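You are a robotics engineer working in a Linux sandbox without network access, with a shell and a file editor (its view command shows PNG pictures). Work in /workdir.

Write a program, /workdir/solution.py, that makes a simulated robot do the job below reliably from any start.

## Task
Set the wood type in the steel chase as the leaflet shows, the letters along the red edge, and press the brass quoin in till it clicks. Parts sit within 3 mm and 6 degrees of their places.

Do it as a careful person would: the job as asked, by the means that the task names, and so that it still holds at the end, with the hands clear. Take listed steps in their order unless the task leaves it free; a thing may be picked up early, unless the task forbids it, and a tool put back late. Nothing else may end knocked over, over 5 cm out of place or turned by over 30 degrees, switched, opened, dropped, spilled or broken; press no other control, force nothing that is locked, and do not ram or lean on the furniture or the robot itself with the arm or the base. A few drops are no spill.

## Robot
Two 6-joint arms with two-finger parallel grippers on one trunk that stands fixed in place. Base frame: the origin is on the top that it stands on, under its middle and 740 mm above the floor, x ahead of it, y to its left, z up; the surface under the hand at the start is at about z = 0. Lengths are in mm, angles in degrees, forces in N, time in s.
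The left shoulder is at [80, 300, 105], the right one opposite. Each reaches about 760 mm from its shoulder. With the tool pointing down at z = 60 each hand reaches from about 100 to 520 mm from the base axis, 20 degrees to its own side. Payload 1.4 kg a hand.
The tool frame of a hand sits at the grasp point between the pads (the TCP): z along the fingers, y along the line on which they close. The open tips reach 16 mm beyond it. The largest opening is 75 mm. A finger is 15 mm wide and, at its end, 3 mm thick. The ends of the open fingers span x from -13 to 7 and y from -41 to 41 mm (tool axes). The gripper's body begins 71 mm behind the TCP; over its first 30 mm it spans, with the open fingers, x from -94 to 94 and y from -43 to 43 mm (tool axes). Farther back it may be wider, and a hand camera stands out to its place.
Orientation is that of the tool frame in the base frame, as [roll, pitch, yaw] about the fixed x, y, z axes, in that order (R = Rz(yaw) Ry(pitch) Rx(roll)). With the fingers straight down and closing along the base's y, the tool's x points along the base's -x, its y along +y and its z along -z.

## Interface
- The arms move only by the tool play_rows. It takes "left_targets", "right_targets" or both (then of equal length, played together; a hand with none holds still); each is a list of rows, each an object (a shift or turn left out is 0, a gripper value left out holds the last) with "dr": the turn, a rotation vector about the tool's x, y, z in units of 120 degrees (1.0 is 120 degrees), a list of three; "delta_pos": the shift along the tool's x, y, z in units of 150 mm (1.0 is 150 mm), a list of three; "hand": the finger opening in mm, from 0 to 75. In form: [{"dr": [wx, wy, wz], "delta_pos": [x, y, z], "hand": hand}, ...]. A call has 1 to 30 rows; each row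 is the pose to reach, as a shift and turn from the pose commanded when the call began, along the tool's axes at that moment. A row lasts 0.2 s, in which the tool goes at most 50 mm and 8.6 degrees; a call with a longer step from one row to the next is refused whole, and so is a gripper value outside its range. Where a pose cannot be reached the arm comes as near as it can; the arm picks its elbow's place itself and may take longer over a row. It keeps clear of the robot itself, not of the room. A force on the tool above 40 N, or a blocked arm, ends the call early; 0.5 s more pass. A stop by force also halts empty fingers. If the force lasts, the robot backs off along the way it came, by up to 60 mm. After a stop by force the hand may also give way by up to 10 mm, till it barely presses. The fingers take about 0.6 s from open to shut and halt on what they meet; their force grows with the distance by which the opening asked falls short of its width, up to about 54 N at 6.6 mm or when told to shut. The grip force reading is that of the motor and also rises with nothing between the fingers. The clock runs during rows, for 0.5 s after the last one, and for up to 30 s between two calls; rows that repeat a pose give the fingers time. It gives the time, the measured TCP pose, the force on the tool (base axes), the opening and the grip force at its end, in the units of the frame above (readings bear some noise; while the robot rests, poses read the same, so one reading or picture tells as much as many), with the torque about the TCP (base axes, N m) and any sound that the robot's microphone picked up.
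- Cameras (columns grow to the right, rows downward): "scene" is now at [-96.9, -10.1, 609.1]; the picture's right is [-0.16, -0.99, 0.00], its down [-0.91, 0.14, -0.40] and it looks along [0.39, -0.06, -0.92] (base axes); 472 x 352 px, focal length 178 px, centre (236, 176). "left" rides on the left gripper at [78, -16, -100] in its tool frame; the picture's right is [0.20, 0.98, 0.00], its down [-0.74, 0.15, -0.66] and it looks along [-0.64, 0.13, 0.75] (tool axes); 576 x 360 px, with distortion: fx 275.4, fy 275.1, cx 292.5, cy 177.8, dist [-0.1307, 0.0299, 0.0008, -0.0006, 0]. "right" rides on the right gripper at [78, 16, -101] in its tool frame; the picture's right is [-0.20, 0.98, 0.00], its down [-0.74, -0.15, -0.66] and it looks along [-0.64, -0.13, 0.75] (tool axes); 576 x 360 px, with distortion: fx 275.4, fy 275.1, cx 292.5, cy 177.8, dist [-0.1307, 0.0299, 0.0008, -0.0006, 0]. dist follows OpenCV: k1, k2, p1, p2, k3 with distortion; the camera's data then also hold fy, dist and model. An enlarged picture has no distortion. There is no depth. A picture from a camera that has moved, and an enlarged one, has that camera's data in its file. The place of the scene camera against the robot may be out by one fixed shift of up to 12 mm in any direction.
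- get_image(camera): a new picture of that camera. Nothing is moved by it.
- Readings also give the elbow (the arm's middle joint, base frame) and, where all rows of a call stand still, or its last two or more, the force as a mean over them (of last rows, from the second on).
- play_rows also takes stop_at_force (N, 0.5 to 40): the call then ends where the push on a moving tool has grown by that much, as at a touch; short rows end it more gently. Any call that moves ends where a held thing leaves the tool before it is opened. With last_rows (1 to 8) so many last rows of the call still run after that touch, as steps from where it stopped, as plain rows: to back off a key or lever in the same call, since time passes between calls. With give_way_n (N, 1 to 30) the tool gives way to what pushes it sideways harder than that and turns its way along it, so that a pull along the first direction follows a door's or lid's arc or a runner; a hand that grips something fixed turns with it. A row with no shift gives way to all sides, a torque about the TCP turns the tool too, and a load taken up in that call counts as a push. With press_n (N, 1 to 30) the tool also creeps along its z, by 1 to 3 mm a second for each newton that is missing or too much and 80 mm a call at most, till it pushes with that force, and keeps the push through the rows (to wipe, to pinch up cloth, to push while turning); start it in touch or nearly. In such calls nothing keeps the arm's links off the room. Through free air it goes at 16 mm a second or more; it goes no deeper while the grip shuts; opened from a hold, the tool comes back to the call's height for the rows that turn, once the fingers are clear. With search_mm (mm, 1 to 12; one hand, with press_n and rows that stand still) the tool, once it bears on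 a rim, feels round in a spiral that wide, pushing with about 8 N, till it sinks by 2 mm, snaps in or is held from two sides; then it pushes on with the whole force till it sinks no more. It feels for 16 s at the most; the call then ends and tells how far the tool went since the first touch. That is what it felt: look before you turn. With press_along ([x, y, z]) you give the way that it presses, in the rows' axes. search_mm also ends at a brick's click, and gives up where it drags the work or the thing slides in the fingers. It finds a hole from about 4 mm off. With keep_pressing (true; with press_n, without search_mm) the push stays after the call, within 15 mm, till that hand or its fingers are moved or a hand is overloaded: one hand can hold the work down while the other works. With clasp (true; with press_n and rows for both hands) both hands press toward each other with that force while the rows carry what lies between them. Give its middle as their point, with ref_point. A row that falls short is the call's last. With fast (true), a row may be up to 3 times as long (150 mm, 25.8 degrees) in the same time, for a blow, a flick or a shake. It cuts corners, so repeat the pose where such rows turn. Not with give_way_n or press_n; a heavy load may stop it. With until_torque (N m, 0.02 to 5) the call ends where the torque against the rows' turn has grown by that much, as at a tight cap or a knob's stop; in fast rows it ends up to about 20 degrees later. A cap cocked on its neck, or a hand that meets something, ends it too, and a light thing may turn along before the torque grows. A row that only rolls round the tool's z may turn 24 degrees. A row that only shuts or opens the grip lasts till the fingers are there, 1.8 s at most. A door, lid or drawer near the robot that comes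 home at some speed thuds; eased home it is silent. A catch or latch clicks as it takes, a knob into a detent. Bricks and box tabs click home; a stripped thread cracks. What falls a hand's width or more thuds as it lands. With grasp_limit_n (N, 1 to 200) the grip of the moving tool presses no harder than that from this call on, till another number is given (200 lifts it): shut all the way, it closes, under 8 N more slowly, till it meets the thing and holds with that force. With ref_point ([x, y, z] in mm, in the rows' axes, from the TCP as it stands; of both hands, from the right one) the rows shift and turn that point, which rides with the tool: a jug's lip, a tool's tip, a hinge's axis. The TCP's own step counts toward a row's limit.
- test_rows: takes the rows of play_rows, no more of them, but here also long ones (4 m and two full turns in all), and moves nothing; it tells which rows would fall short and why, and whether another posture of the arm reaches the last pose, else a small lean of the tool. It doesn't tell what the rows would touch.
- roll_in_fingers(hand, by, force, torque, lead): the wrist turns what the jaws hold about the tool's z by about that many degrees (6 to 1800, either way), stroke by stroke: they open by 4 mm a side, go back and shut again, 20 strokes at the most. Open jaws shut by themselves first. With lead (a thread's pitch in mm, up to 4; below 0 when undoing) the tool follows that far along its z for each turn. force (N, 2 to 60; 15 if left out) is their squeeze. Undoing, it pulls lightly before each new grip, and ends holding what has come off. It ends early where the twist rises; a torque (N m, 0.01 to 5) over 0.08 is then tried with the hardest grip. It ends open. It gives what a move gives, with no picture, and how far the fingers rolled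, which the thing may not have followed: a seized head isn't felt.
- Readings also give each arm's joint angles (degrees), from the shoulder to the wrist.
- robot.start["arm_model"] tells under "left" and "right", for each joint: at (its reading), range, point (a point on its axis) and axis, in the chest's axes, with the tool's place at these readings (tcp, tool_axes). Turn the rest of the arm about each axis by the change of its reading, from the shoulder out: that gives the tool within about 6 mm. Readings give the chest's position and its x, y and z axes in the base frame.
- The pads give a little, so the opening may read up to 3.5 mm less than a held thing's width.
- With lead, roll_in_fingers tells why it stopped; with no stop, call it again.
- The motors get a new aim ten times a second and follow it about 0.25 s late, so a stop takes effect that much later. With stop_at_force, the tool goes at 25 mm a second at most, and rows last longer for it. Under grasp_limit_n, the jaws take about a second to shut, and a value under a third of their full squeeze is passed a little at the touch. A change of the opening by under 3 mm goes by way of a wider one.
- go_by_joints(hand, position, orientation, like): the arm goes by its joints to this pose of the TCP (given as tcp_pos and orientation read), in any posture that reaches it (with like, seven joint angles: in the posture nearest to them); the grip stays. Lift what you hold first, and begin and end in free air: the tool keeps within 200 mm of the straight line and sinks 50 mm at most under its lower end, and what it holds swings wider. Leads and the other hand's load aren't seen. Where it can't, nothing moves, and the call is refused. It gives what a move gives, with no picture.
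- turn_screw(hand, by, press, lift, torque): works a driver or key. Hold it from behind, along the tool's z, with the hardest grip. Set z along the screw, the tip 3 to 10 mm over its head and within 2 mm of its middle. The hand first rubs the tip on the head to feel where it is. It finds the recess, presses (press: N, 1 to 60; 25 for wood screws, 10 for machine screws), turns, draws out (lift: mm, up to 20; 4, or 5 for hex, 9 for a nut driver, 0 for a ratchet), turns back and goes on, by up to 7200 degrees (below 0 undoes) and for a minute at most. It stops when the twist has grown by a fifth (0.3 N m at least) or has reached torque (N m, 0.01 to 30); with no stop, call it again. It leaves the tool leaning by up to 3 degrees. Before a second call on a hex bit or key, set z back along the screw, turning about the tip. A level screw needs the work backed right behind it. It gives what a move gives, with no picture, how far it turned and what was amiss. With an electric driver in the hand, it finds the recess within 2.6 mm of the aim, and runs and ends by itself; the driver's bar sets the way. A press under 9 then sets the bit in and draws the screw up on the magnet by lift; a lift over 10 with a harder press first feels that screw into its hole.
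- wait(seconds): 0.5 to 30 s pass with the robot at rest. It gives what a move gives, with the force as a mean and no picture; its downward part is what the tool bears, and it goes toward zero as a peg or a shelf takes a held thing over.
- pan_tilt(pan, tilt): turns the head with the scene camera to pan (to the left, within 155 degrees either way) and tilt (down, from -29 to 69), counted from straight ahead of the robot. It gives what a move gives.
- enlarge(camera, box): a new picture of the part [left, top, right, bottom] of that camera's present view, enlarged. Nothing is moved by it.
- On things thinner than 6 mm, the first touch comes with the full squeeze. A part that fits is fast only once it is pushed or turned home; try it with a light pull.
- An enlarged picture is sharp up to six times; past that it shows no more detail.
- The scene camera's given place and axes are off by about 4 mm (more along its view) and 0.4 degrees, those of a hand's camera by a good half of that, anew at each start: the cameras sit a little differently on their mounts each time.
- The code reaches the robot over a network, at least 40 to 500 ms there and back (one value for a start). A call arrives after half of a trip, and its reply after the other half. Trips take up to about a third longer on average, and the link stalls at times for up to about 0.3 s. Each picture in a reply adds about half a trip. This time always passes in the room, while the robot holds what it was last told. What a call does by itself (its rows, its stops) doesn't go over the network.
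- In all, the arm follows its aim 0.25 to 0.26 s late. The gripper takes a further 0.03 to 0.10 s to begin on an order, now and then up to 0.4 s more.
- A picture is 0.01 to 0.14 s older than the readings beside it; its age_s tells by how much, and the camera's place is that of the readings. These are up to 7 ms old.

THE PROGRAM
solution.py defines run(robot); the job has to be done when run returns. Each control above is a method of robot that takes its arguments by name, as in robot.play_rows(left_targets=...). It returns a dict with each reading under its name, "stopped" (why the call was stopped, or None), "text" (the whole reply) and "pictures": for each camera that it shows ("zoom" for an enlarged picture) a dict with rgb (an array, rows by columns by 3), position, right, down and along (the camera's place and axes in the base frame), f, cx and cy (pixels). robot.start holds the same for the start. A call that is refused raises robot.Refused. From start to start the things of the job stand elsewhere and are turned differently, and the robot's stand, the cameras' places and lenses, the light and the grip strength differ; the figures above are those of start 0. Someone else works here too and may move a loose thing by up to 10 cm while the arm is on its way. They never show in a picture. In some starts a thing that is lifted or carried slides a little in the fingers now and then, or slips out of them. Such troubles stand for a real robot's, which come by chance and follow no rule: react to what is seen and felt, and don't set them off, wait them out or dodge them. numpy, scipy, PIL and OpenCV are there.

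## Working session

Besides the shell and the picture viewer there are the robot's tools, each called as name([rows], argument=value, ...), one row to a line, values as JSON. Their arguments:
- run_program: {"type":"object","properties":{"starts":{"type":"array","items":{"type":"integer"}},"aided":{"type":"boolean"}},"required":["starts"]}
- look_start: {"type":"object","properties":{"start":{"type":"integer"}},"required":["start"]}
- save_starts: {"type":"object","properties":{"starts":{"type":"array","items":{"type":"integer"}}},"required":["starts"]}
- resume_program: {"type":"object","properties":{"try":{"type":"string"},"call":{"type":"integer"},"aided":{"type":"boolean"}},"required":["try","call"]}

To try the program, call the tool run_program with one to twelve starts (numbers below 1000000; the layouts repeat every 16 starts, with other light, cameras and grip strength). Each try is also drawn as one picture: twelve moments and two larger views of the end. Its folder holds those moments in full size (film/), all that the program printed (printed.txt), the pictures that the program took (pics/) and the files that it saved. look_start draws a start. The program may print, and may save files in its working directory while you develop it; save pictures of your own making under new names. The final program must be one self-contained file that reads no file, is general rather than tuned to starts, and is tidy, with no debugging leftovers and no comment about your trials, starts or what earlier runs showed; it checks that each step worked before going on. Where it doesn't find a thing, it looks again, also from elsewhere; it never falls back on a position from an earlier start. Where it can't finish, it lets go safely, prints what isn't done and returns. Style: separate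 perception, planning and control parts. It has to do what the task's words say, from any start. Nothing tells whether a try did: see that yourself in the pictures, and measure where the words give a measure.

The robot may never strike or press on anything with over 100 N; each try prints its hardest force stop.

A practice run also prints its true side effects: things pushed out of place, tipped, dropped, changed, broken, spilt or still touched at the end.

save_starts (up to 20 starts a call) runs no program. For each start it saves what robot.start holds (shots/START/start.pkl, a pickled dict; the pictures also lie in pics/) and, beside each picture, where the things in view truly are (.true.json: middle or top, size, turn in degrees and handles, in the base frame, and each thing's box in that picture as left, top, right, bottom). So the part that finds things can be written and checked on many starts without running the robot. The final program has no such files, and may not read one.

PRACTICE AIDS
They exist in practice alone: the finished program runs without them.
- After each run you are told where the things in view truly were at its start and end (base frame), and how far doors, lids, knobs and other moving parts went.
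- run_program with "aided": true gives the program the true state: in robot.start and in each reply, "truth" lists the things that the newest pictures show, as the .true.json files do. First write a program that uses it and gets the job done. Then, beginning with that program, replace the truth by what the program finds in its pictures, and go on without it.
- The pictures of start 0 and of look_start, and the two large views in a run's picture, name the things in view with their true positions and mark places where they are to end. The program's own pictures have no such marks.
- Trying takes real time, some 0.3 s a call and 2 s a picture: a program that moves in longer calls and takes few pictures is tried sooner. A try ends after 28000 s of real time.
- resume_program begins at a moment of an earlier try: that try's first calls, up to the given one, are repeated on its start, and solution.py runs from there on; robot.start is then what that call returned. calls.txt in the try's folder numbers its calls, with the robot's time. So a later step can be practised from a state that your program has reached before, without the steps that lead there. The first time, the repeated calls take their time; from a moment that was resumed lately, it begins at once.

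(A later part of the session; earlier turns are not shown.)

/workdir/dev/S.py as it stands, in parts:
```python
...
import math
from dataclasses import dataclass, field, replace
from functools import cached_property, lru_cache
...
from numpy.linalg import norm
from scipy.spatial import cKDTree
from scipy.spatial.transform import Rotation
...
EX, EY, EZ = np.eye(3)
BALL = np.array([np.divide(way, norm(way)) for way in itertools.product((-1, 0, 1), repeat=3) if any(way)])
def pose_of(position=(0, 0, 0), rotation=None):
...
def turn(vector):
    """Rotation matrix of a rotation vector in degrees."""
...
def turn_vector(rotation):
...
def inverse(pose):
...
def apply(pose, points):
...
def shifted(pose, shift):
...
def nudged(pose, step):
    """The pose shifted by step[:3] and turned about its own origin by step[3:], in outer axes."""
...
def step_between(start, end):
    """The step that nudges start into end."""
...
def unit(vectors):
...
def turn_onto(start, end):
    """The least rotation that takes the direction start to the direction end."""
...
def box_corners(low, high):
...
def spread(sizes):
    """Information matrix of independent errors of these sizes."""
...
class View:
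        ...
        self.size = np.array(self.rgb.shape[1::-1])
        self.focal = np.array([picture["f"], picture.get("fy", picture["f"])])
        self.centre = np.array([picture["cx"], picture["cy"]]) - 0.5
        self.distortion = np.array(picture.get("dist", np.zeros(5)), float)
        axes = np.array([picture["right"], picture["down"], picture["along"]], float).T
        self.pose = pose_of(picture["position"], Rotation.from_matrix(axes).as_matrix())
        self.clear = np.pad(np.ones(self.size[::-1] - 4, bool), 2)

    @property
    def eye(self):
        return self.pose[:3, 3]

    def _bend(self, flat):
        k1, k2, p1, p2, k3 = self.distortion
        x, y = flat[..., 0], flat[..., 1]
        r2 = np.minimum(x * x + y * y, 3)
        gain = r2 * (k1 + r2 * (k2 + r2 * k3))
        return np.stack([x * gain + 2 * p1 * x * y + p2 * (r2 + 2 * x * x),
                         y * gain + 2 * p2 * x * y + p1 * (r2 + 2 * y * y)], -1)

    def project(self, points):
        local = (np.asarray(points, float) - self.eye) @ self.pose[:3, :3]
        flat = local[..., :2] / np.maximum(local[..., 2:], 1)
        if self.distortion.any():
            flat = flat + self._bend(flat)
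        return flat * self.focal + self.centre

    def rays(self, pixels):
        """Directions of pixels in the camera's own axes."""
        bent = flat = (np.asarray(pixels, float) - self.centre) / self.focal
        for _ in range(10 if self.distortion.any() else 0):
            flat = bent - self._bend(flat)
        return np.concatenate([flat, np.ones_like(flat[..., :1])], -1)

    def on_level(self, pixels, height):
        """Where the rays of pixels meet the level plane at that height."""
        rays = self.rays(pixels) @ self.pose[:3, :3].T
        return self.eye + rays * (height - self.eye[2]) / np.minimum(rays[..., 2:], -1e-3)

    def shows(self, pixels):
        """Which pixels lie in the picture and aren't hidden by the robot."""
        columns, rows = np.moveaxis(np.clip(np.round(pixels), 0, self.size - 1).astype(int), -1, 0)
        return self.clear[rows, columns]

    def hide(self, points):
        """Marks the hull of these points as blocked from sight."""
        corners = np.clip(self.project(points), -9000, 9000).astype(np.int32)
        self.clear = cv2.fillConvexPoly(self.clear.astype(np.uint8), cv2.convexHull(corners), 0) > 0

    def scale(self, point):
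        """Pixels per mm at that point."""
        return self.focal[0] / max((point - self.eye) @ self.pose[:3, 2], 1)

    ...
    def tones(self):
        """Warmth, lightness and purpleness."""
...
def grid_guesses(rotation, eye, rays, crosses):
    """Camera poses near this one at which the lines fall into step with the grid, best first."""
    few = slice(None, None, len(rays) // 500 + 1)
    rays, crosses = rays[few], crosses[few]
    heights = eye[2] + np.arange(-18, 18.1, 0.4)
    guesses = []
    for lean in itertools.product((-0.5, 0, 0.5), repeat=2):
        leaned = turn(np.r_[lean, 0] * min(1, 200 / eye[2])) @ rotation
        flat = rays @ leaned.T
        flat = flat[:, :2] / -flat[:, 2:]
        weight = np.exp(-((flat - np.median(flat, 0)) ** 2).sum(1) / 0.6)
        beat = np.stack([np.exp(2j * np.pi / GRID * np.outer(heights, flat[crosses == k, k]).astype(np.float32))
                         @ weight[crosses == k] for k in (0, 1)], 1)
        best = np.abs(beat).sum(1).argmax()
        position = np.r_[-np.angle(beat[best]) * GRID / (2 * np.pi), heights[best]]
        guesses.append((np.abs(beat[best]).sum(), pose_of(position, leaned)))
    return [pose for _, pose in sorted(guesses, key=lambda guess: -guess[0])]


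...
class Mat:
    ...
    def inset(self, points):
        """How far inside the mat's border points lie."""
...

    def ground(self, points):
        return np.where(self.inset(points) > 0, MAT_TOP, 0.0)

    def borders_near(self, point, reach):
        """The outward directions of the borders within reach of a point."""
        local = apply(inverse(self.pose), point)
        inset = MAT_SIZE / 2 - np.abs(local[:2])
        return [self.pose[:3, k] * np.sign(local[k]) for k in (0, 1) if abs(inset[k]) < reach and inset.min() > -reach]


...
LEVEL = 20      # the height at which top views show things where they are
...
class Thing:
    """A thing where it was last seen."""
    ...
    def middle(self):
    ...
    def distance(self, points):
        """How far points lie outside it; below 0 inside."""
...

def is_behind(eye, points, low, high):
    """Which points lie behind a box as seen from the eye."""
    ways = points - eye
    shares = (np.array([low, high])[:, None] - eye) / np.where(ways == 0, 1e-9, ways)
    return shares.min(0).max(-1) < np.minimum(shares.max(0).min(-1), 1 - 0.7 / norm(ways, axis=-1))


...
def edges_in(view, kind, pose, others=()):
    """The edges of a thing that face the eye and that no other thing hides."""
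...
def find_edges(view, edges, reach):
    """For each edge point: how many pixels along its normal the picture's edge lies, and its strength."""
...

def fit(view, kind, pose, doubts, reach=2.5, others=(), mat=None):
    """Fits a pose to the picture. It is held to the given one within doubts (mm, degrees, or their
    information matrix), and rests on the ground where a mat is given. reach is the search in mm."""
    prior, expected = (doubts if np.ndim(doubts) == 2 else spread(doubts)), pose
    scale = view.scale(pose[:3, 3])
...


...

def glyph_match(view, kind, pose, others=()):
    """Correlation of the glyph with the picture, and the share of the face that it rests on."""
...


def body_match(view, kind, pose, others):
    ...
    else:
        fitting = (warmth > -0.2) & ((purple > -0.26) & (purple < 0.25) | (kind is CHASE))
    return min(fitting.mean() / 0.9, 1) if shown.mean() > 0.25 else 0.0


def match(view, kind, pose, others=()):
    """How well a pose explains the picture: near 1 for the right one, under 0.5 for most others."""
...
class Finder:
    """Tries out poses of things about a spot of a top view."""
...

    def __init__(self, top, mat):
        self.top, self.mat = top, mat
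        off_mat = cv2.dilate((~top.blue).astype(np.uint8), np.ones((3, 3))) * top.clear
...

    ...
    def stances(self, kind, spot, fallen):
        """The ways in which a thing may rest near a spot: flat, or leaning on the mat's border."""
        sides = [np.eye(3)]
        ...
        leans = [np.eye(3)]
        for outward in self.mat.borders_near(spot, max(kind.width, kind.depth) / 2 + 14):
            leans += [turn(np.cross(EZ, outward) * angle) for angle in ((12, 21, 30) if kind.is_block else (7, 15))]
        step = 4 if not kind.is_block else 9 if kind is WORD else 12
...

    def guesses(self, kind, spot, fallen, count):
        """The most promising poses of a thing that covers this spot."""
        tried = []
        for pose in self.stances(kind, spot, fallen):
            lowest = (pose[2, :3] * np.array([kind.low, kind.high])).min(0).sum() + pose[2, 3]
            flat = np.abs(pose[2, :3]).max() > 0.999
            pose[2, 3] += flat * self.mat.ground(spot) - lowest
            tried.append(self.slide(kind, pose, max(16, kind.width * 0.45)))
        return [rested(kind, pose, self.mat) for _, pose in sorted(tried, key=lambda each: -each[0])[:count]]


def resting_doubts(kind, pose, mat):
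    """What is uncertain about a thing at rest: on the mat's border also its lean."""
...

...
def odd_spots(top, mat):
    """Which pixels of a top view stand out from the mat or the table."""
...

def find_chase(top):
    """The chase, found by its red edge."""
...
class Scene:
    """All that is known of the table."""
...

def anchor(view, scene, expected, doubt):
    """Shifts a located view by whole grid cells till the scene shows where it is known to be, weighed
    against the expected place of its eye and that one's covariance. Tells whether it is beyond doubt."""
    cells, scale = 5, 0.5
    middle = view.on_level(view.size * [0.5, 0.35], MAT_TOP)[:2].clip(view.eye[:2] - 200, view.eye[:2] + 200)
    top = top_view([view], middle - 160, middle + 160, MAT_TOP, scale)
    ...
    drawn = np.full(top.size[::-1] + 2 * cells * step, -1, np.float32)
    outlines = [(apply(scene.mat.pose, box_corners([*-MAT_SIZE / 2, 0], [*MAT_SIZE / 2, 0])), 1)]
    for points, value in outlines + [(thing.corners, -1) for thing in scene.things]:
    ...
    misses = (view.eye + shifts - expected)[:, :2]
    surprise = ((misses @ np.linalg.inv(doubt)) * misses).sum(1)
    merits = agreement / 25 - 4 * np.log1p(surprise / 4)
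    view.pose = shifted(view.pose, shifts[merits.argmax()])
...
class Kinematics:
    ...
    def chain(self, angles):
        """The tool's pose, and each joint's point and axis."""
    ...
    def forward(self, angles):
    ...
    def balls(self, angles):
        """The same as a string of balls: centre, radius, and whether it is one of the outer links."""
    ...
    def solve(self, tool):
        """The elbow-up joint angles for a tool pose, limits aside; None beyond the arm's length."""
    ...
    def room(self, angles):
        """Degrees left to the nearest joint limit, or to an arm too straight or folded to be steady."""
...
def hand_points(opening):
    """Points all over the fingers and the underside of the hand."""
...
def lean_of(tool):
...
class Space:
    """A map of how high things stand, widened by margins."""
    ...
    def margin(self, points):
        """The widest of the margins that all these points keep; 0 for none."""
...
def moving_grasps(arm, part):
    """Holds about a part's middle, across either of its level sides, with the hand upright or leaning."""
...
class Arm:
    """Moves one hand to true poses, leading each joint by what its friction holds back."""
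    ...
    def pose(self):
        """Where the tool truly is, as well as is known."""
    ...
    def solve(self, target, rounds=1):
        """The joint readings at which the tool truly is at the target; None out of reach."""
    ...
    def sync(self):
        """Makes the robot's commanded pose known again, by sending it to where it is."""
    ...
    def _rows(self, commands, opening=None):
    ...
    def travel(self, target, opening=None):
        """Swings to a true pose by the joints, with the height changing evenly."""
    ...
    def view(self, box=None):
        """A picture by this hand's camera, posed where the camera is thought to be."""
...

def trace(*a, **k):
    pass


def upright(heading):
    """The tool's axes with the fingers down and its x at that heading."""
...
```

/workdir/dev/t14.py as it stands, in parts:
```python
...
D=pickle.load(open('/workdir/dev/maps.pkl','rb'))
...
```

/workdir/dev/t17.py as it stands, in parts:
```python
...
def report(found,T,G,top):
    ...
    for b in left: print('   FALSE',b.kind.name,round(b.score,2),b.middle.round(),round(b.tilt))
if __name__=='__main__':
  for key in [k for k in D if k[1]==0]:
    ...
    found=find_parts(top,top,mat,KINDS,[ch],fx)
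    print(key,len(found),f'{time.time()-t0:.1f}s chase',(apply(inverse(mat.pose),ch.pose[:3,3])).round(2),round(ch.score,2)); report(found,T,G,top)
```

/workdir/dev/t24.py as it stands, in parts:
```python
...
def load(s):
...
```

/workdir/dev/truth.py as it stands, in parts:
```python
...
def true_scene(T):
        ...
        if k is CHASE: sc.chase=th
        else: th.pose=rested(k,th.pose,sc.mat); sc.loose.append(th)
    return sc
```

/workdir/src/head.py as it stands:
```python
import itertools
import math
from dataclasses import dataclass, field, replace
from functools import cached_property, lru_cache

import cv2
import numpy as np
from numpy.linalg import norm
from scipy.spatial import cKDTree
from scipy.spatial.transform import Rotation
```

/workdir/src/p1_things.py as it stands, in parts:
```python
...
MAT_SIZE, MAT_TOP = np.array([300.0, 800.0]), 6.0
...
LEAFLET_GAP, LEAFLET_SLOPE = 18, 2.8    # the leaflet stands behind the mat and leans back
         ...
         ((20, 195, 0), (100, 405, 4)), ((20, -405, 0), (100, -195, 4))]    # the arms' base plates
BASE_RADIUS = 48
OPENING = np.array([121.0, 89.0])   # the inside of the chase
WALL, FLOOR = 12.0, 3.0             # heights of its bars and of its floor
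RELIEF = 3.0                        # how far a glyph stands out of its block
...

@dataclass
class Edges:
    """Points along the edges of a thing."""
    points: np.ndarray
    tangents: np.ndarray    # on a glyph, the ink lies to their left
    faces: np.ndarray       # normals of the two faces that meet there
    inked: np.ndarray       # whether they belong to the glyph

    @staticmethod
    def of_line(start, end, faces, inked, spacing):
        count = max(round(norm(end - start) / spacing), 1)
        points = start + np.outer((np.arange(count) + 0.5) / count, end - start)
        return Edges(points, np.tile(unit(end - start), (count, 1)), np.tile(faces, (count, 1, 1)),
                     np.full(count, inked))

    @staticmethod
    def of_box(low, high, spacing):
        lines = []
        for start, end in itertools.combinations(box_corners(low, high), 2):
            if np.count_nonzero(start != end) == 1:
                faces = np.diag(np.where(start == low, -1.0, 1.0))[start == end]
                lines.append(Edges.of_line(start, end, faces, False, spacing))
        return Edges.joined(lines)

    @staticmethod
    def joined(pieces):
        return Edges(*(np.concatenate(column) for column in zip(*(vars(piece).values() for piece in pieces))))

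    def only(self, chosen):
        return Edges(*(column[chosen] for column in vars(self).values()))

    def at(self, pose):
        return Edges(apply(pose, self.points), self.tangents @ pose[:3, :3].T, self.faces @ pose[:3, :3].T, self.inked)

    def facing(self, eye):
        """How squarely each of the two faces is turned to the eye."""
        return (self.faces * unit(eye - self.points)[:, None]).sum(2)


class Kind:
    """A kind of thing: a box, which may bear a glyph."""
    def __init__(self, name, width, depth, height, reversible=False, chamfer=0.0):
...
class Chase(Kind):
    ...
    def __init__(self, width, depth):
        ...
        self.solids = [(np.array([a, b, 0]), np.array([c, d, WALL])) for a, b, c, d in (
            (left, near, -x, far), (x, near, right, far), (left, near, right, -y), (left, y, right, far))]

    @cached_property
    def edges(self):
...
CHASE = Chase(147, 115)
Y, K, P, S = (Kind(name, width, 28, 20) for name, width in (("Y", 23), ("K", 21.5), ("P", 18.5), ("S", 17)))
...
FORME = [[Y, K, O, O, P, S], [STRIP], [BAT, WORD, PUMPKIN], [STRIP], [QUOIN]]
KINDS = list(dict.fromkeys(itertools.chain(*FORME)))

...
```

View /workdir/pics/a.png

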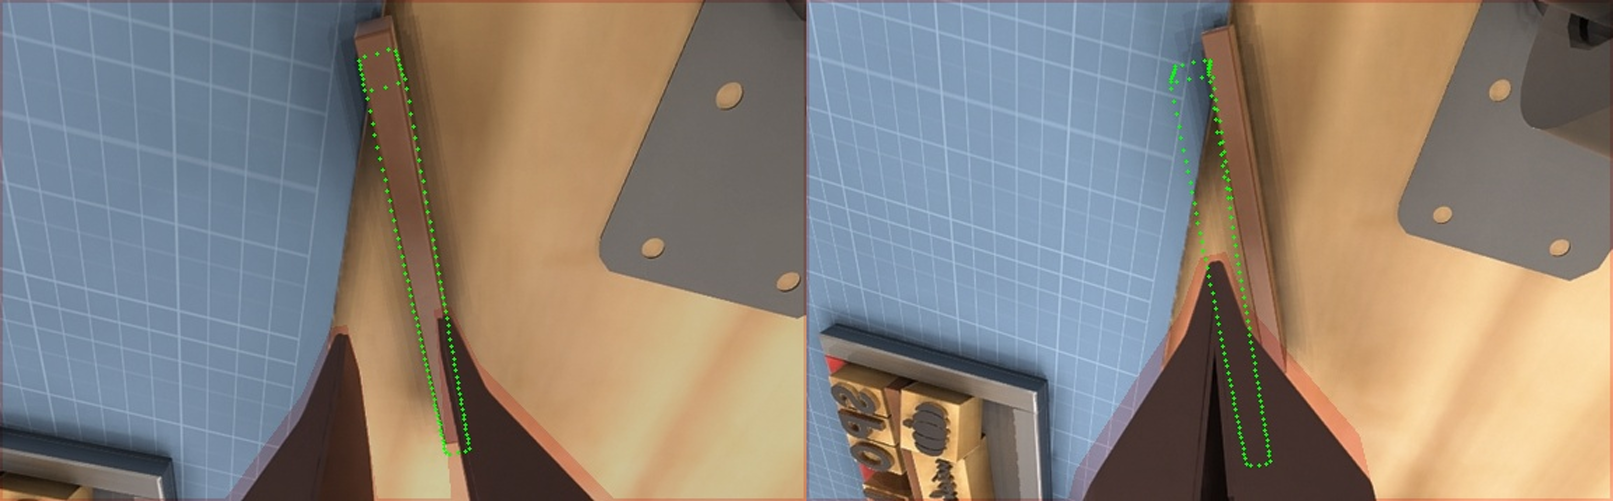

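```bash
cd /workdir/dev; cat > t26.py <<'E'
from t24 import *
for s,xy in ((0,(151,-305)),(6,(157,-297)),(13,(31,152))):
    sc,A=load(s); p=min(sc.loose,key=lambda t:norm(t.middle[:2]-xy)); sp=Space(sc,A,p); print(s,p.kind.name,p.middle,turn_vector(p.pose[:3,:3]))
    for arm in A:
        for g in moving_grasps(arm,p):
            tool=p.pose@g.pose; q=arm.solve(tool)
            if arm.kinematics.room(q)<-3: continue
            hand=hand_points(round(g.width+8)); own=apply(arm.kinematics.forward(q),hand)-arm.kinematics.points[0]*[1,1,0]
            b=arm.kinematics.balls(q); o=[a for a in A if a is not arm][0]; ob=o.kinematics.balls(o.park_angles)
            print('  ',arm.side,'q',q.round(),'room',round(arm.kinematics.room(q)),'lean',round(lean_of(tool)),'margin',sp.margin(apply(tool,hand)),'base',round(norm(own[own[:,2]<170,:2],axis=1).min()-48),'other',round((norm(b[:,None,:3]-ob[:,:3],axis=2)-b[:,None,3]-ob[:,3]).min()))
E
python3 t26.py
```

```text
0 O [ 151. -305.   10.] [  0.   0. 167.]
   left q [ 78.  58.  46.  39.  75. -20.] room 24 lean 38 margin 2 base 398 other -19
   right q [ 21. -37. 152.  65.  90. -56.] room 18 lean 0 margin 2 base -6 other 438
   right q [-17. -43. 152.  72.  70. -94.] room 16 lean 20 margin 2 base -6 other 469
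   right q [ 40. -16. 148.  65. 102. -35.] room 22 lean 20 margin 2 base -7 other 370
   right q [ 48.   6. 142.  67. 107. -23.] room 21 lean 38 margin 0 base -6 other 318
   right q [-31. -42. 153.  68.  90.  72.] room 17 lean 0 margin 2 base -6 other 433
   right q [ 10. -38. 151.  75. 109. 114.] room 4 lean 20 margin 2 base -7 other 417
   right q [-58. -23. 152.  66.  76.  44.] room 18 lean 20 margin 2 base -7 other 426
   right q [-69.   0. 148.  65.  70.  28.] room 22 lean 38 margin 2 base -7 other 510
   right q [152. -25. 167.  76.  99. -12.] room 3 lean 38 margin 12 base -45 other 470
   right q [ -6. -29. 149.  60.  90.   7.] room 21 lean 0 margin 2 base -42 other 491
   right q [ -0. -59. 157.  62.  94.  12.] room 13 lean 20 margin 6 base -44 other 490
   right q [ -8.  -3. 138.  66.  88.   4.] room 22 lean 20 margin 2 base -17 other 494
   right q [ 44. -80. 160.  77. 122.  51.] room 8 lean 38 margin 6 base -43 other 472
   right q [ -9.  17. 129.  73.  88.   3.] room 15 lean 38 margin 0 base 23 other 499
6 pumpkin [ 157.4 -297.    14.8] [  17.8   -5.4 -145.1]
   left q [ 89.  55.  55.  32. 121.  18.] room 33 lean 47 margin 0 base 392 other -52
   right q [ 53. -62. 159.  74. 101. -71.] room 11 lean 14 margin 12 base -40 other 437
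   right q [ 88. -31. 160.  70. 115. -30.] room 10 lean 30 margin 12 base -40 other 379
   right q [ 96.   0. 156.  64. 118. -14.] room 14 lean 47 margin 0 base -43 other 337
   right q [-24. -51. 155.  63.  84.  33.] room 15 lean 14 margin 12 base -40 other 451
   right q [ 28. -66. 157.  73. 117.  82.] room 13 lean 30 margin 12 base -39 other 427
   right q [-36. -23. 148.  63.  75.  17.] room 22 lean 17 margin 12 base -44 other 450
   right q [-39.   1. 140.  67.  72.   9.] room 21 lean 32 margin 12 base -30 other 510
   right q [-51. -70. 160.  81.  79.  96.] room 7 lean 14 margin 12 base -46 other 355
   right q [-114.  -37.  164.   78.   68.   25.] room 6 lean 33 margin 12 base -45 other 377
   right q [-123.   -0.  163.   64.   67.   11.] room 7 lean 50 margin 0 base -45 other 510
   right q [ 17. -48. 154.  61.  94. -17.] room 16 lean 14 margin 12 base -46 other 450
   right q [-15. -75. 159.  68.  71. -46.] room 11 lean 33 margin 12 base -46 other 479
   right q [ 23. -20. 145.  63.  99.  -9.] room 25 lean 11 margin 12 base -45 other 410
   right q [ 25.   2. 136.  68. 101.  -4.] room 20 lean 27 margin 12 base -10 other 386
13 strip [ 31. 152.   9.] [ 0.  0. 94.]
   left q [ 167.  -66.  172.   66.  128. -102.] room -2 lean 38 margin 12 base -43 other 391
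   left q [ 98. -15. 141.  55.  90.  12.] room 29 lean 0 margin 12 base -6 other 293
   left q [105. -41. 153.  48.  97.  18.] room 17 lean 20 margin 12 base -44 other 360
   left q [ 95.   7. 128.  66.  87.   9.] room 22 lean 20 margin 0 base 29 other 232
   left q [121. -66. 162.  50. 111.  29.] room 8 lean 38 margin 12 base -41 other 399
   left q [ 94.  26. 116.  77.  85.   6.] room 11 lean 38 margin 0 base 68 other 182
   right q [94. 54. 48. 78. 90. -0.] room 10 lean 0 margin 6 base 301 other -3
   right q [94. 30. 89. 40. 90. -0.] room 48 lean 20 margin 0 base 259 other 55
   right q [ 94.  16. 115.   9.  90.  -0.] room 55 lean 38 margin 0 base 235 other 92
```

```bash
cd /workdir; cat > solution.py <<'E'
import sys,pickle
sys.path.insert(0,'/workdir/dev')
from S import *
def run(robot):
    a=Arm(robot,'right'); a.sync(); a.travel(pose_of([280,-300,90],upright(180))); rng=np.random.default_rng(0); L=[]
    while len(L)<420:
        r,H,z=rng.uniform(60,190),rng.uniform(-15,15),rng.uniform(20,70); d=rng.uniform(0,360); lean=rng.uniform(0,38)
        T=pose_of([60+r*np.cos(np.radians(H)),-300+r*np.sin(np.radians(H)),z],turn(lean*np.array([np.cos(np.radians(d)),np.sin(np.radians(d)),0]))@upright(rng.uniform(0,360)))
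        q=a.kinematics.solve(T)
        if a.kinematics.room(q)<4: continue
        own=apply(T,hand_points(40))-[60,-300,0]; c=norm(own[own[:,2]<170,:2],axis=1).min()
        if not 15<c<85: continue
        res=robot.test_rows(**a._rows([T],40)); L.append((T,q,c,res['text']))
    pickle.dump(L,open('log.pkl','wb'))
    import collections,re
    for k,n in collections.Counter(re.sub(r'[-\d.]+','N',l[3])[:330] for l in L).most_common(8): print(n,k)
E
```

```text
(no output)
```

run_program(starts=[3])

```text
start 3: the program ran to its end; ended at 103 s after 422 calls; force stops 0; side effects: none; picture: runs/015_start3/film.png
truly, at the start (base frame, mm): letter y block middle [292.0, -177.0, 18.0], turned -9.0 degrees; letter k block middle [211.0, 257.0, 18.0], turned 167.0 degrees; letter o block middle [382.0, -312.0, 18.0], turned -150.0 degrees; letter o block middle [367.0, 46.0, 18.0], turned 156.0 degrees; letter p block middle [296.0, 404.0, 15.0], turned 152.0 degrees; letter s block middle [386.0, -193.0, 18.0], turned -127.0 degrees; bat block middle [442.0, -229.0, 18.0], turned -83.0 degrees; word block middle [252.0, 172.0, 18.0], turned 63.0 degrees; pumpkin block middle [147.0, -1.0, 15.0], turned -41.0 degrees; spacing strip middle [403.0, 197.0, 15.0], turned 2.0 degrees; spacing strip middle [142.0, -193.0, 12.0], turned -67.0 degrees; spring quoin middle [234.0, 330.0, 16.0], turned 16.0 degrees; type project board middle [315.0, -5.0, 3.0], turned -90.0 degrees; steel chase middle [265.0, -5.0, 12.0], turned -90.0 degrees; type leaflet middle [582.0, 1.0, 133.0], turned -89.0 degrees
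truly, at the end (base frame, mm): letter y block middle [292.0, -177.0, 18.0], turned -9.0 degrees; letter k block middle [211.0, 257.0, 18.0], turned 167.0 degrees; letter o block middle [382.0, -312.0, 18.0], turned -150.0 degrees; letter o block middle [367.0, 46.0, 18.0], turned 156.0 degrees; letter p block middle [296.0, 404.0, 15.0], turned 152.0 degrees; letter s block middle [386.0, -193.0, 18.0], turned -127.0 degrees; bat block middle [442.0, -229.0, 18.0], turned -83.0 degrees; word block middle [252.0, 172.0, 18.0], turned 63.0 degrees; pumpkin block middle [147.0, -1.0, 15.0], turned -41.0 degrees; spacing strip middle [403.0, 197.0, 15.0], turned 2.0 degrees; spacing strip middle [142.0, -193.0, 12.0], turned -67.0 degrees; spring quoin middle [234.0, 330.0, 16.0], turned 16.0 degrees; steel chase middle [265.0, -5.0, 12.0], turned -90.0 degrees; type project board middle [315.0, -5.0, 3.0], turned -90.0 degrees; type leaflet middle [582.0, 1.0, 133.0], turned -89.0 degrees
180 every row is in reach
150 right hand would fall short: row N (row N: the arm would meet the robot's body; short by N mm and N degrees; no clear posture reaches the last pose from here; it does with the tool turned by [N, N, N] degrees about the base axes)
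90 right hand would fall short: row N (row N: the arm would meet the robot's body; short by N mm and N degrees; no clear posture reaches the last pose from here)
```

```bash
cd /workdir/dev; cat > t27.py <<'E'
import pickle
from S import *
from scipy.optimize import differential_evolution
np.set_printoptions(suppress=True,linewidth=160,precision=1)
L=pickle.load(open('/workdir/runs/015_start3/log.pkl','rb'))
ok=np.array(['in reach' in l[3] for l in L]); T=np.array([l[0] for l in L]); c=np.array([l[2] for l in L]); Q=np.array([l[1] for l in L])
print('plain',[(r,int((ok&(c<r)).sum()),int((~ok&(c>=r)).sum())) for r in range(30,75,5)])
g=np.array(list(itertools.product(np.linspace(0,1,7),np.linspace(0,1,5),np.linspace(0,1,3))))
fing=hand_points(40); fing=fing[fing[:,2]>-70]
def dist(p):
    xb,xf,w,zb,r1,h1,r2,cx,cw=p
    P=np.vstack([fing,[xb,-w,-125]+g*[xf-xb,2*w,125+zb],np.array([78,16,-101])+BALL*cw])
    W=np.einsum('nij,kj->nki',T[:,:3,:3],P)+T[:,None,:3,3]-[60,-300,0]
    d1=np.maximum(norm(W[...,:2],axis=2)-r1,W[...,2]-h1)
    H=np.radians(Q[:,0]); sh=np.c_[cx*np.cos(H),cx*np.sin(H),np.full(len(H),105)]
    return np.minimum(d1,norm(W-sh[:,None],axis=2)-r2).min(1)
def loss(p):
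    d=dist(p)*np.where(ok,1,-1); return np.minimum(np.log1p(np.exp(-d/1.5)),6).sum()
r=differential_evolution(loss,[(-100,-50),(-10,94),(30,60),(-90,-60),(25,65),(20,130),(25,70),(0,30),(5,35)],maxiter=45,popsize=8,seed=1,polish=False)
d=dist(r.x); print(r.x,r.fun,(ok&(d<0)).sum(),(~ok&(d>0)).sum(),np.sort(d[~ok])[-12:],np.sort(d[ok])[:8])
E
timeout 500 python3 t27.py
```

```text
plain [(30, 17, 169), (35, 20, 145), (40, 29, 120), (45, 36, 98), (50, 44, 79), (55, 58, 61), (60, 76, 46), (65, 100, 34), (70, 121, 20)]
[-99.8  -5.7  31.  -78.6  39.4  61.8  68.   12.2   6.5] 100.81767347915792 17 17 [ 1.2  2.   2.5  2.7  2.7  3.4  3.9  4.9  5.8  6.7  7.7 19.4] [-33.5 -17.8 -11.1  -6.3  -5.7  -5.5  -3.8  -3. ]
```

```bash
cd /workdir
python3 - <<'E'
import re
def sub(path,a,b,new):
    s=open(path).read(); i=s.index(a); j=s.index(b,i) if b else len(s); open(path,'w').write(s[:i]+new+s[j:])
def rep(path,*pairs):
    s=open(path).read()
    for a,b in pairs:
        assert a in s,(path,a); s=s.replace(a,b)
    open(path,'w').write(s)
open('/workdir/dev/ed.py','w').write('''def sub(path,a,b,new):
    path='/workdir/src/'+path; s=open(path).read(); i=s.index(a); j=s.index(b,i) if b else len(s); open(path,'w').write(s[:i]+new+s[j:])
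def rep(path,*pairs):
    path='/workdir/src/'+path; s=open(path).read()
    for a,b in pairs:
        assert a in s,(path,a); s=s.replace(a,b)
    open(path,'w').write(s)
''')
E
cd dev; python3 - <<'E'
from ed import *
rep('head.py',('from scipy.spatial import cKDTree','from scipy.optimize import linprog\nfrom scipy.spatial import cKDTree'))
rep('p1_things.py',('''            (left, near, -x, far), (x, near, right, far), (left, near, right, -y), (left, y, right, far))]
''','''            (left, near, -x, far), (x, near, right, far), (left, near, right, -y), (left, y, right, far))]
        self.solids.append((self.low, np.array([right, far, FLOOR])))
'''),('BASE_RADIUS = 48\n',''))
sub('p2_view.py','    def ground(self, points):','    def borders_near','''    @property
    def corners(self):
        return apply(self.pose, box_corners([*-MAT_SIZE / 2, 0], [*MAT_SIZE / 2, 0]))

''')
# ---- things
sub('p3_things.py','def is_behind(','def is_behind(','''@dataclass
class Ground:
    """What parts rest on: the table, the mat, and level things on it."""
    mat: Mat
    supports: list = field(default_factory=list)

    def height(self, points):
        heights = np.where(self.mat.inset(points) > 0, MAT_TOP, 0.0)
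        if self.supports and self.supports[0].distance(points).min() < 40:
            for thing in self.supports:
                local = apply(inverse(thing.pose), points)[..., :2]
                for low, high in thing.kind.solids:
                    over = ((local > low[:2] + 1) & (local < high[:2] - 1)).all(-1)
                    heights = np.maximum(heights, over * (thing.pose[2, 3] + high[2] + RELIEF * thing.kind.is_block))
        return heights

    def slopes_near(self, spot, reach):
        """The directions in which a part near this spot may lean."""
        if self.supports and self.supports[0].distance(spot * [1, 1, 0] + MAT_TOP * EZ) < reach - 8:
            return [sign * axis for sign in (1, -1) for axis in self.supports[0].pose[:3, :2].T]
        return self.mat.borders_near(spot, reach)

    def underside(self, kind, pose):
        """The outline of the face that a thing lies on, and which of its points are corners."""
        axis = np.abs(pose[2, :3]).argmax()
        corners = box_corners(kind.low, kind.high - EZ * RELIEF * (kind.is_block and axis != 2))
        face = corners[corners[:, axis] == corners[(corners @ pose[2, :3]).argmin(), axis]][[0, 1, 3, 2]]
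        shares = np.arange(0, 1, 1 / 160)[:, None, None]
        outline = (face + shares * (np.roll(face, -1, 0) - face)).transpose(1, 0, 2).reshape(-1, 3)
        return apply(pose, outline), np.arange(len(outline)) % 160 == 0

    def rested(self, kind, pose):
        """The pose raised or lowered till the thing touches the ground."""
        outline, _ = self.underside(kind, pose)
        return shifted(pose, EZ * (self.height(outline) - outline[:, 2]).max())

    def settled(self, kind, pose):
        """The pose tipped till the thing's middle can sink no lower, and whether its ground is uneven."""
        for _ in range(3):
            outline, corner = self.underside(kind, pose)
            heights, middle = self.height(outline), apply(pose, kind.middle)
            if np.ptp(heights) == 0:
                up = pose[:3, np.abs(pose[2, :3]).argmax()]
                rotation = turn_onto(up * np.sign(up[2]), EZ) @ pose[:3, :3]
                return self.rested(kind, pose_of(middle - rotation @ kind.middle, rotation)), False
            used = corner | (heights != np.roll(heights, 1)) | (heights != np.roll(heights, -1))
            levers = np.c_[np.ones(used.sum()), (outline[used] - middle)[:, :2]]
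            rise, along_x, along_y = linprog([1, 0, 0], -levers, (outline[:, 2] - heights)[used],
                                             bounds=[(None, None), (-0.3, 0.3), (-0.3, 0.3)]).x
            rotation = turn(np.degrees([along_y, -along_x, 0])) @ pose[:3, :3]
            pose = pose_of(middle + rise * EZ - rotation @ kind.middle, rotation)
            if math.hypot(along_x, along_y) < 0.02:
                break
        return pose, True


''')
sub('p3_things.py','def fit(view','def glyph_match','''def fit(view, kind, pose, doubts, reach=2.5, others=(), ground=None):
    """Fits a pose to the picture. It is held to the given one within doubts (mm, degrees, or their
    information matrix), or to one of rest where a ground is given. reach is the search in mm."""
    expected, scale = pose, view.scale(pose[:3, 3])
    for width in np.maximum(reach * scale * np.array([1, 0.8, 0.6, 0.45, 0.3, 0.2, 0.15]), 1):
        edges = edges_in(view, kind, pose, others)
        if len(edges.points) < 10:
            break
        found, weights, pixels, normals = find_edges(view, edges, width)
        gradient = np.stack([((view.project(edges.points + 0.1 * axis) - pixels) * normals).sum(1) * 10
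                             for axis in np.eye(3)], 1)
        slope = np.c_[gradient, np.radians(np.cross(edges.points - pose[:3, 3], gradient))]
        if ground:
            expected, uneven = ground.settled(kind, pose)
            lean = 0.6 if kind.is_block else 0.25
            doubts = [3, 3, 0.3, lean, lean, 5] if uneven else [3, 3, 0.05, 0.1, 0.1, 5]
        prior, step = doubts if np.ndim(doubts) == 2 else spread(doubts), np.zeros(6)
        for _ in range(3):
            weighted = slope.T * weights / (1 + ((found - slope @ step) / (0.7 * width)) ** 2) ** 2
            step = np.linalg.solve(weighted @ slope + prior, weighted @ found + prior @ step_between(pose, expected))
        pose = nudged(pose, step)
    return Thing(kind, pose, match(view, kind, pose, others))


def fit_resting(view, kind, pose, ground, others=(), reach=2.5):
    """Fits a thing that lies still."""
    return fit(view, kind, ground.settled(kind, pose)[0], None, reach, others, ground)


''')
rep('p3_things.py',('''    def __init__(self, top, mat):
        self.top, self.mat = top, mat''','''    def __init__(self, top, ground):
        self.top, self.ground = top, ground'''),
("for outward in self.mat.borders_near(spot, max(kind.width, kind.depth) / 2 + 14):","for outward in self.ground.slopes_near(spot, max(kind.width, kind.depth) / 2 + 14):"),
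("flat, or leaning on the mat's border.","flat, or leaning on an edge."),
("((12, 21, 30) if kind.is_block else (7, 15))]","((12, 21, 30) if kind.is_block else (5,))]"),
("pose[2, 3] += flat * self.mat.ground(spot) - lowest","pose[2, 3] += (heights.max() if flat else heights.min()) - lowest"),
('''        tried = []
        for pose in self.stances''','''        tried, heights = [], self.ground.height(spot + [[0, 0, 0], *(BALL[::3] * 12)])
        heights = [heights[0], heights.min()]
        for pose in self.stances'''),
("(heights.max() if flat else heights.min())","heights[0 if flat else 1]"),
("return [rested(kind, pose, self.mat) for _, pose in sorted","return [pose for _, pose in sorted"),
('''        fitting = (warmth > -0.2) & ((purple > -0.26) & (purple < 0.25) | (kind is CHASE))
''','''        fitting = (warmth > -0.2) & ((purple > -0.26) & (purple < 0.25) | (kind is CHASE))
        if kind.is_block and np.sum(warmth > 0.3) < 0.12 * len(warmth):
            return 0.0
'''))
sub('p3_things.py','def resting_doubts','def find_chase','''def odd_spots(top, scene):
    """Which pixels of a top view may show a part: they stand out from the mat, the table or the chase."""
    places = top.on_level(np.dstack(np.meshgrid(*map(np.arange, top.size))), MAT_TOP)
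    inset, (warmth, _, purple) = scene.mat.inset(places), np.moveaxis(top.tones, 2, 0)
    grey = np.uint8((np.abs(warmth) < 0.24) & (inset < -3) | ~top.clear)
    _, patches, sizes, _ = cv2.connectedComponentsWithStats(cv2.morphologyEx(grey, cv2.MORPH_OPEN, np.ones((5, 5))))
    robot = cv2.dilate(np.uint8((patches > 0) & (sizes[patches, cv2.CC_STAT_AREA] > 2000)), np.ones((11, 11))) > 0
    table = (inset < -4) & ~robot & (warmth > 0.25)
    warm_near = cv2.blur(np.float32((warmth > 0.3) & (purple < 0.25) & (inset > 1.5)), (31, 31)) > 0.08
    odd = (inset > 1.5) & ~top.blue & warm_near & (purple < 0.25)
    if table.sum() > 500:
        departure = norm((top.tones - np.median(top.tones[table], 0)) / [0.22, 0.2, 0.07], axis=2)
        sharp = norm(cv2.morphologyEx(top.tones, cv2.MORPH_GRADIENT, np.ones((3, 3))), axis=2) > 0.1
        near_sharp = cv2.dilate(np.uint8(sharp & (inset < -4) & ~robot), np.ones((13, 13))) > 0
        odd |= (inset < -2.5) & (departure > 1) & near_sharp & ~robot & (places[..., 0] < scene.leaflet_foot - 6)
    if scene.chase:
        odd &= (scene.chase.distance(places) > 8) | (warmth > 0.3)
    return cv2.morphologyEx(np.uint8(odd & top.clear), cv2.MORPH_OPEN, np.ones((3, 3)))


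def identify(finder, view, spot, kinds, others):
    """The thing that best explains what lies at a spot."""
    found = []
    for fallen in (False, True):
        for kind in kinds:
            found += [fit_resting(view, kind, pose, finder.ground, others) for pose in finder.guesses(kind, spot, fallen, 2)]
        best = max(found, key=lambda thing: thing.score)
        if not 0.2 < best.score < 0.62:
            break
    return best


def find_parts(top, view, scene):
    """Adds the parts in a top view that aren't known yet; they are measured in the view it was made of."""
    odd, scale, finder, found = odd_spots(top, scene), top.scale(EZ * LEVEL), None, []

    def strike_out(points, margin):
        hull = cv2.convexHull(np.clip(top.project(points), -9000, 9000).astype(np.int32))
        cv2.fillConvexPoly(odd, hull, 0)
        cv2.polylines(odd, [hull], True, 0, round(2 * margin * scale))

    for part in scene.loose + scene.placed:
        strike_out(part.corners, 5)
    for _ in range(30):
        mass = cv2.GaussianBlur(odd.astype(np.float32), (0, 0), 6 * scale)
        if mass.max() < 0.17 or not scene.unset_kinds:
            break
        finder = finder or Finder(top, scene.ground)
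        spot = top.on_level(np.unravel_index(mass.argmax(), mass.shape)[::-1], LEVEL)
        best = identify(finder, view, spot, scene.unset_kinds, scene.things)
        trace('seed', spot.round(), round(mass.max(), 2), best.kind.name, round(best.score, 2), best.middle.round(), round(best.tilt))
        if best.score > 0.4 and all(other.distance(best.middle) > 1 for other in scene.things):
            found.append(best)
            scene.loose.append(best)
            strike_out(best.corners, 5)
        strike_out(spot + 8 * BALL, 3)
    return found


def is_gone(view, part, others):
    """Whether the view plainly shows that a part isn't where it was."""
    shown = view.shows(view.project(part.corners)) & (part.corners @ view.pose[:3, 2] > view.eye @ view.pose[:3, 2])
    if not shown.all() or view.scale(part.middle) < 0.9 or unit(view.eye - part.middle)[2] < 0.6:
        return False
    return fit(view, part.kind, part.pose, [2, 2, 1, 2, 2, 3], 2.5, others).score < min(0.3, 0.6 * part.score)


''')
sub('p4_scene.py','    @property\n    def things','def anchor','''    @property
    def things(self):
        return [self.chase, *self.loose, *self.placed] if self.chase else self.loose

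    @property
    def ground(self):
        return Ground(self.mat, [self.chase, *self.placed] if self.chase else [])

    @property
    def leaflet_foot(self):
        return self.mat.pose[0, 3] + MAT_SIZE[0] / 2 + LEAFLET_GAP

    @property
    def unset_kinds(self):
        return list(dict.fromkeys(PARTS[len(self.placed):]))

    @property
    def missing(self):
        """The kinds of the parts that are neither set nor known to lie anywhere."""
        return list((Counter(PARTS) - Counter(part.kind for part in self.loose + self.placed)).elements())

    def around(self, thing):
        return [other for other in self.things if other is not thing]

    def move_chase(self, chase):
        """Takes in a new pose of the chase; the type in it goes along."""
        for part in self.placed:
            part.pose = chase.pose @ inverse(self.chase.pose) @ part.pose
        self.chase = chase

    def review(self, top, view):
        """Forgets the parts that have left this view, and finds those that are new in it."""
        self.loose = [part for part in self.loose if not is_gone(view, part, self.around(part))]
        return find_parts(top, view, self)


''')
rep('p4_scene.py',("[(apply(scene.mat.pose, box_corners([*-MAT_SIZE / 2, 0], [*MAT_SIZE / 2, 0])), 1)]","[(scene.mat.corners, 1)]"),
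('''    cells, scale = 5, 0.5
''','''    if np.trace(doubt) < 2.5 ** 2 and norm((view.eye - expected)[:2]) < 3.5:
        return True
    cells, scale = 5, 0.5
'''),("np.linalg.inv(doubt)","np.linalg.inv(2 * doubt + 4 * np.eye(2))"),("merits = agreement / 25 - 4 * np.log1p(surprise / 4)","merits = agreement / 40 - surprise / 2"))
rep('head.py',('from dataclasses','from collections import Counter\nfrom dataclasses'))
rep('p1_things.py',("KINDS = list(dict.fromkeys(itertools.chain(*FORME)))","PARTS = list(itertools.chain(*FORME))"))
rep('p9_job.py',("def trace(*a, **k):\n    pass\n\n\n",""))
E
cat > build.py <<'E'
import glob,sys,re
def source():
    return '\n\n\n'.join(open(f).read().strip('\n') for f in ['/workdir/src/head.py']+sorted(glob.glob('/workdir/src/p*.py')))+'\n'
if __name__=='__main__':
    s=source(); open('/workdir/dev/S.py','w').write(s+'\ndef trace(*a,**k): pass\nKINDS=list(dict.fromkeys(PARTS))\n')
    if len(sys.argv)>1: open('/workdir/solution.py','w').write(re.sub(r'(?m)^ *trace\(.*\n','',s))
E
python3 build.py; sed -i 's/rested(k,th.pose,sc.mat)/Ground(sc.mat).settled(k,th.pose)[0]/' truth.py
cat > t28.py <<'E'
from t17 import *
import S as M, truth
if len(sys.argv)>1: M.trace=lambda *a,**k: print('      ',*a)
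for key in [k for k in D if k[1]==0 and (len(sys.argv)<2 or str(k[0]) in sys.argv[1:])]:
    top,mat,T,B=D[key]; t0=time.time(); G=mat.pose@inverse(B); sc=Scene(mat); sc.chase=ch=find_chase(top)
    found=find_parts(top,top,sc)
    print(key,len(found),f'{time.time()-t0:.1f}s chase',(apply(inverse(mat.pose),ch.pose[:3,3])).round(2),round(ch.score,2)); report(found,T,G,top)
E
python3 t28.py
```

```text
(0, 0) 12 12.1s chase [-49.8    0.15   0.  ] 0.66
(1, 0) 8 7.7s chase [-49.79   0.18   0.  ] 0.63
    strip 0 -> strip 0.59 [ 0.1  0.3 -0. ] 0 0
(4, 0) 12 11.4s chase [-49.69  -0.15  -0.  ] 0.62
    word 0 -> word 0.56 [ 0.5  0.1 -0.5] 0 0
(6, 0) 11 14.3s chase [-49.75   0.24   0.  ] 0.64
    bat 0 -> P 0.56 [-4.4 -4.3 -2.7] -156 90
    word 9 -> bat 0.56 [-6.7 -7.3  0.9] 179 14
(7, 0) 9 8.3s chase [-49.69  -0.13  -0.  ] 0.68
    word 0 -> word 0.57 [-1.5 -1.3 -0.5] -179 180
(8, 0) 8 7.6s chase [-49.7   -0.19  -0.  ] 0.68
(9, 0) 12 12.8s chase [-49.74   0.04  -0.  ] 0.65
    S 90 -> S 0.47 [ 0.5  0.5 -0.5] -15 90
    word 10 -> word 0.49 [-1.7 -2.1  0.2] 1 170
(10, 0) 9 8.2s chase [-49.7    0.18   0.  ] 0.68
    strip 0 -> strip 0.6 [ 0.1  0.  -0. ] 0 0
(13, 0) 12 9.6s chase [-49.79   0.02  -0.  ] 0.62
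(15, 0) 12 15.9s chase [-49.67  -0.29  -0.  ] 0.63
    strip 0 -> strip 0.59 [ 0.1 -0.3 -0. ] -1 0
```

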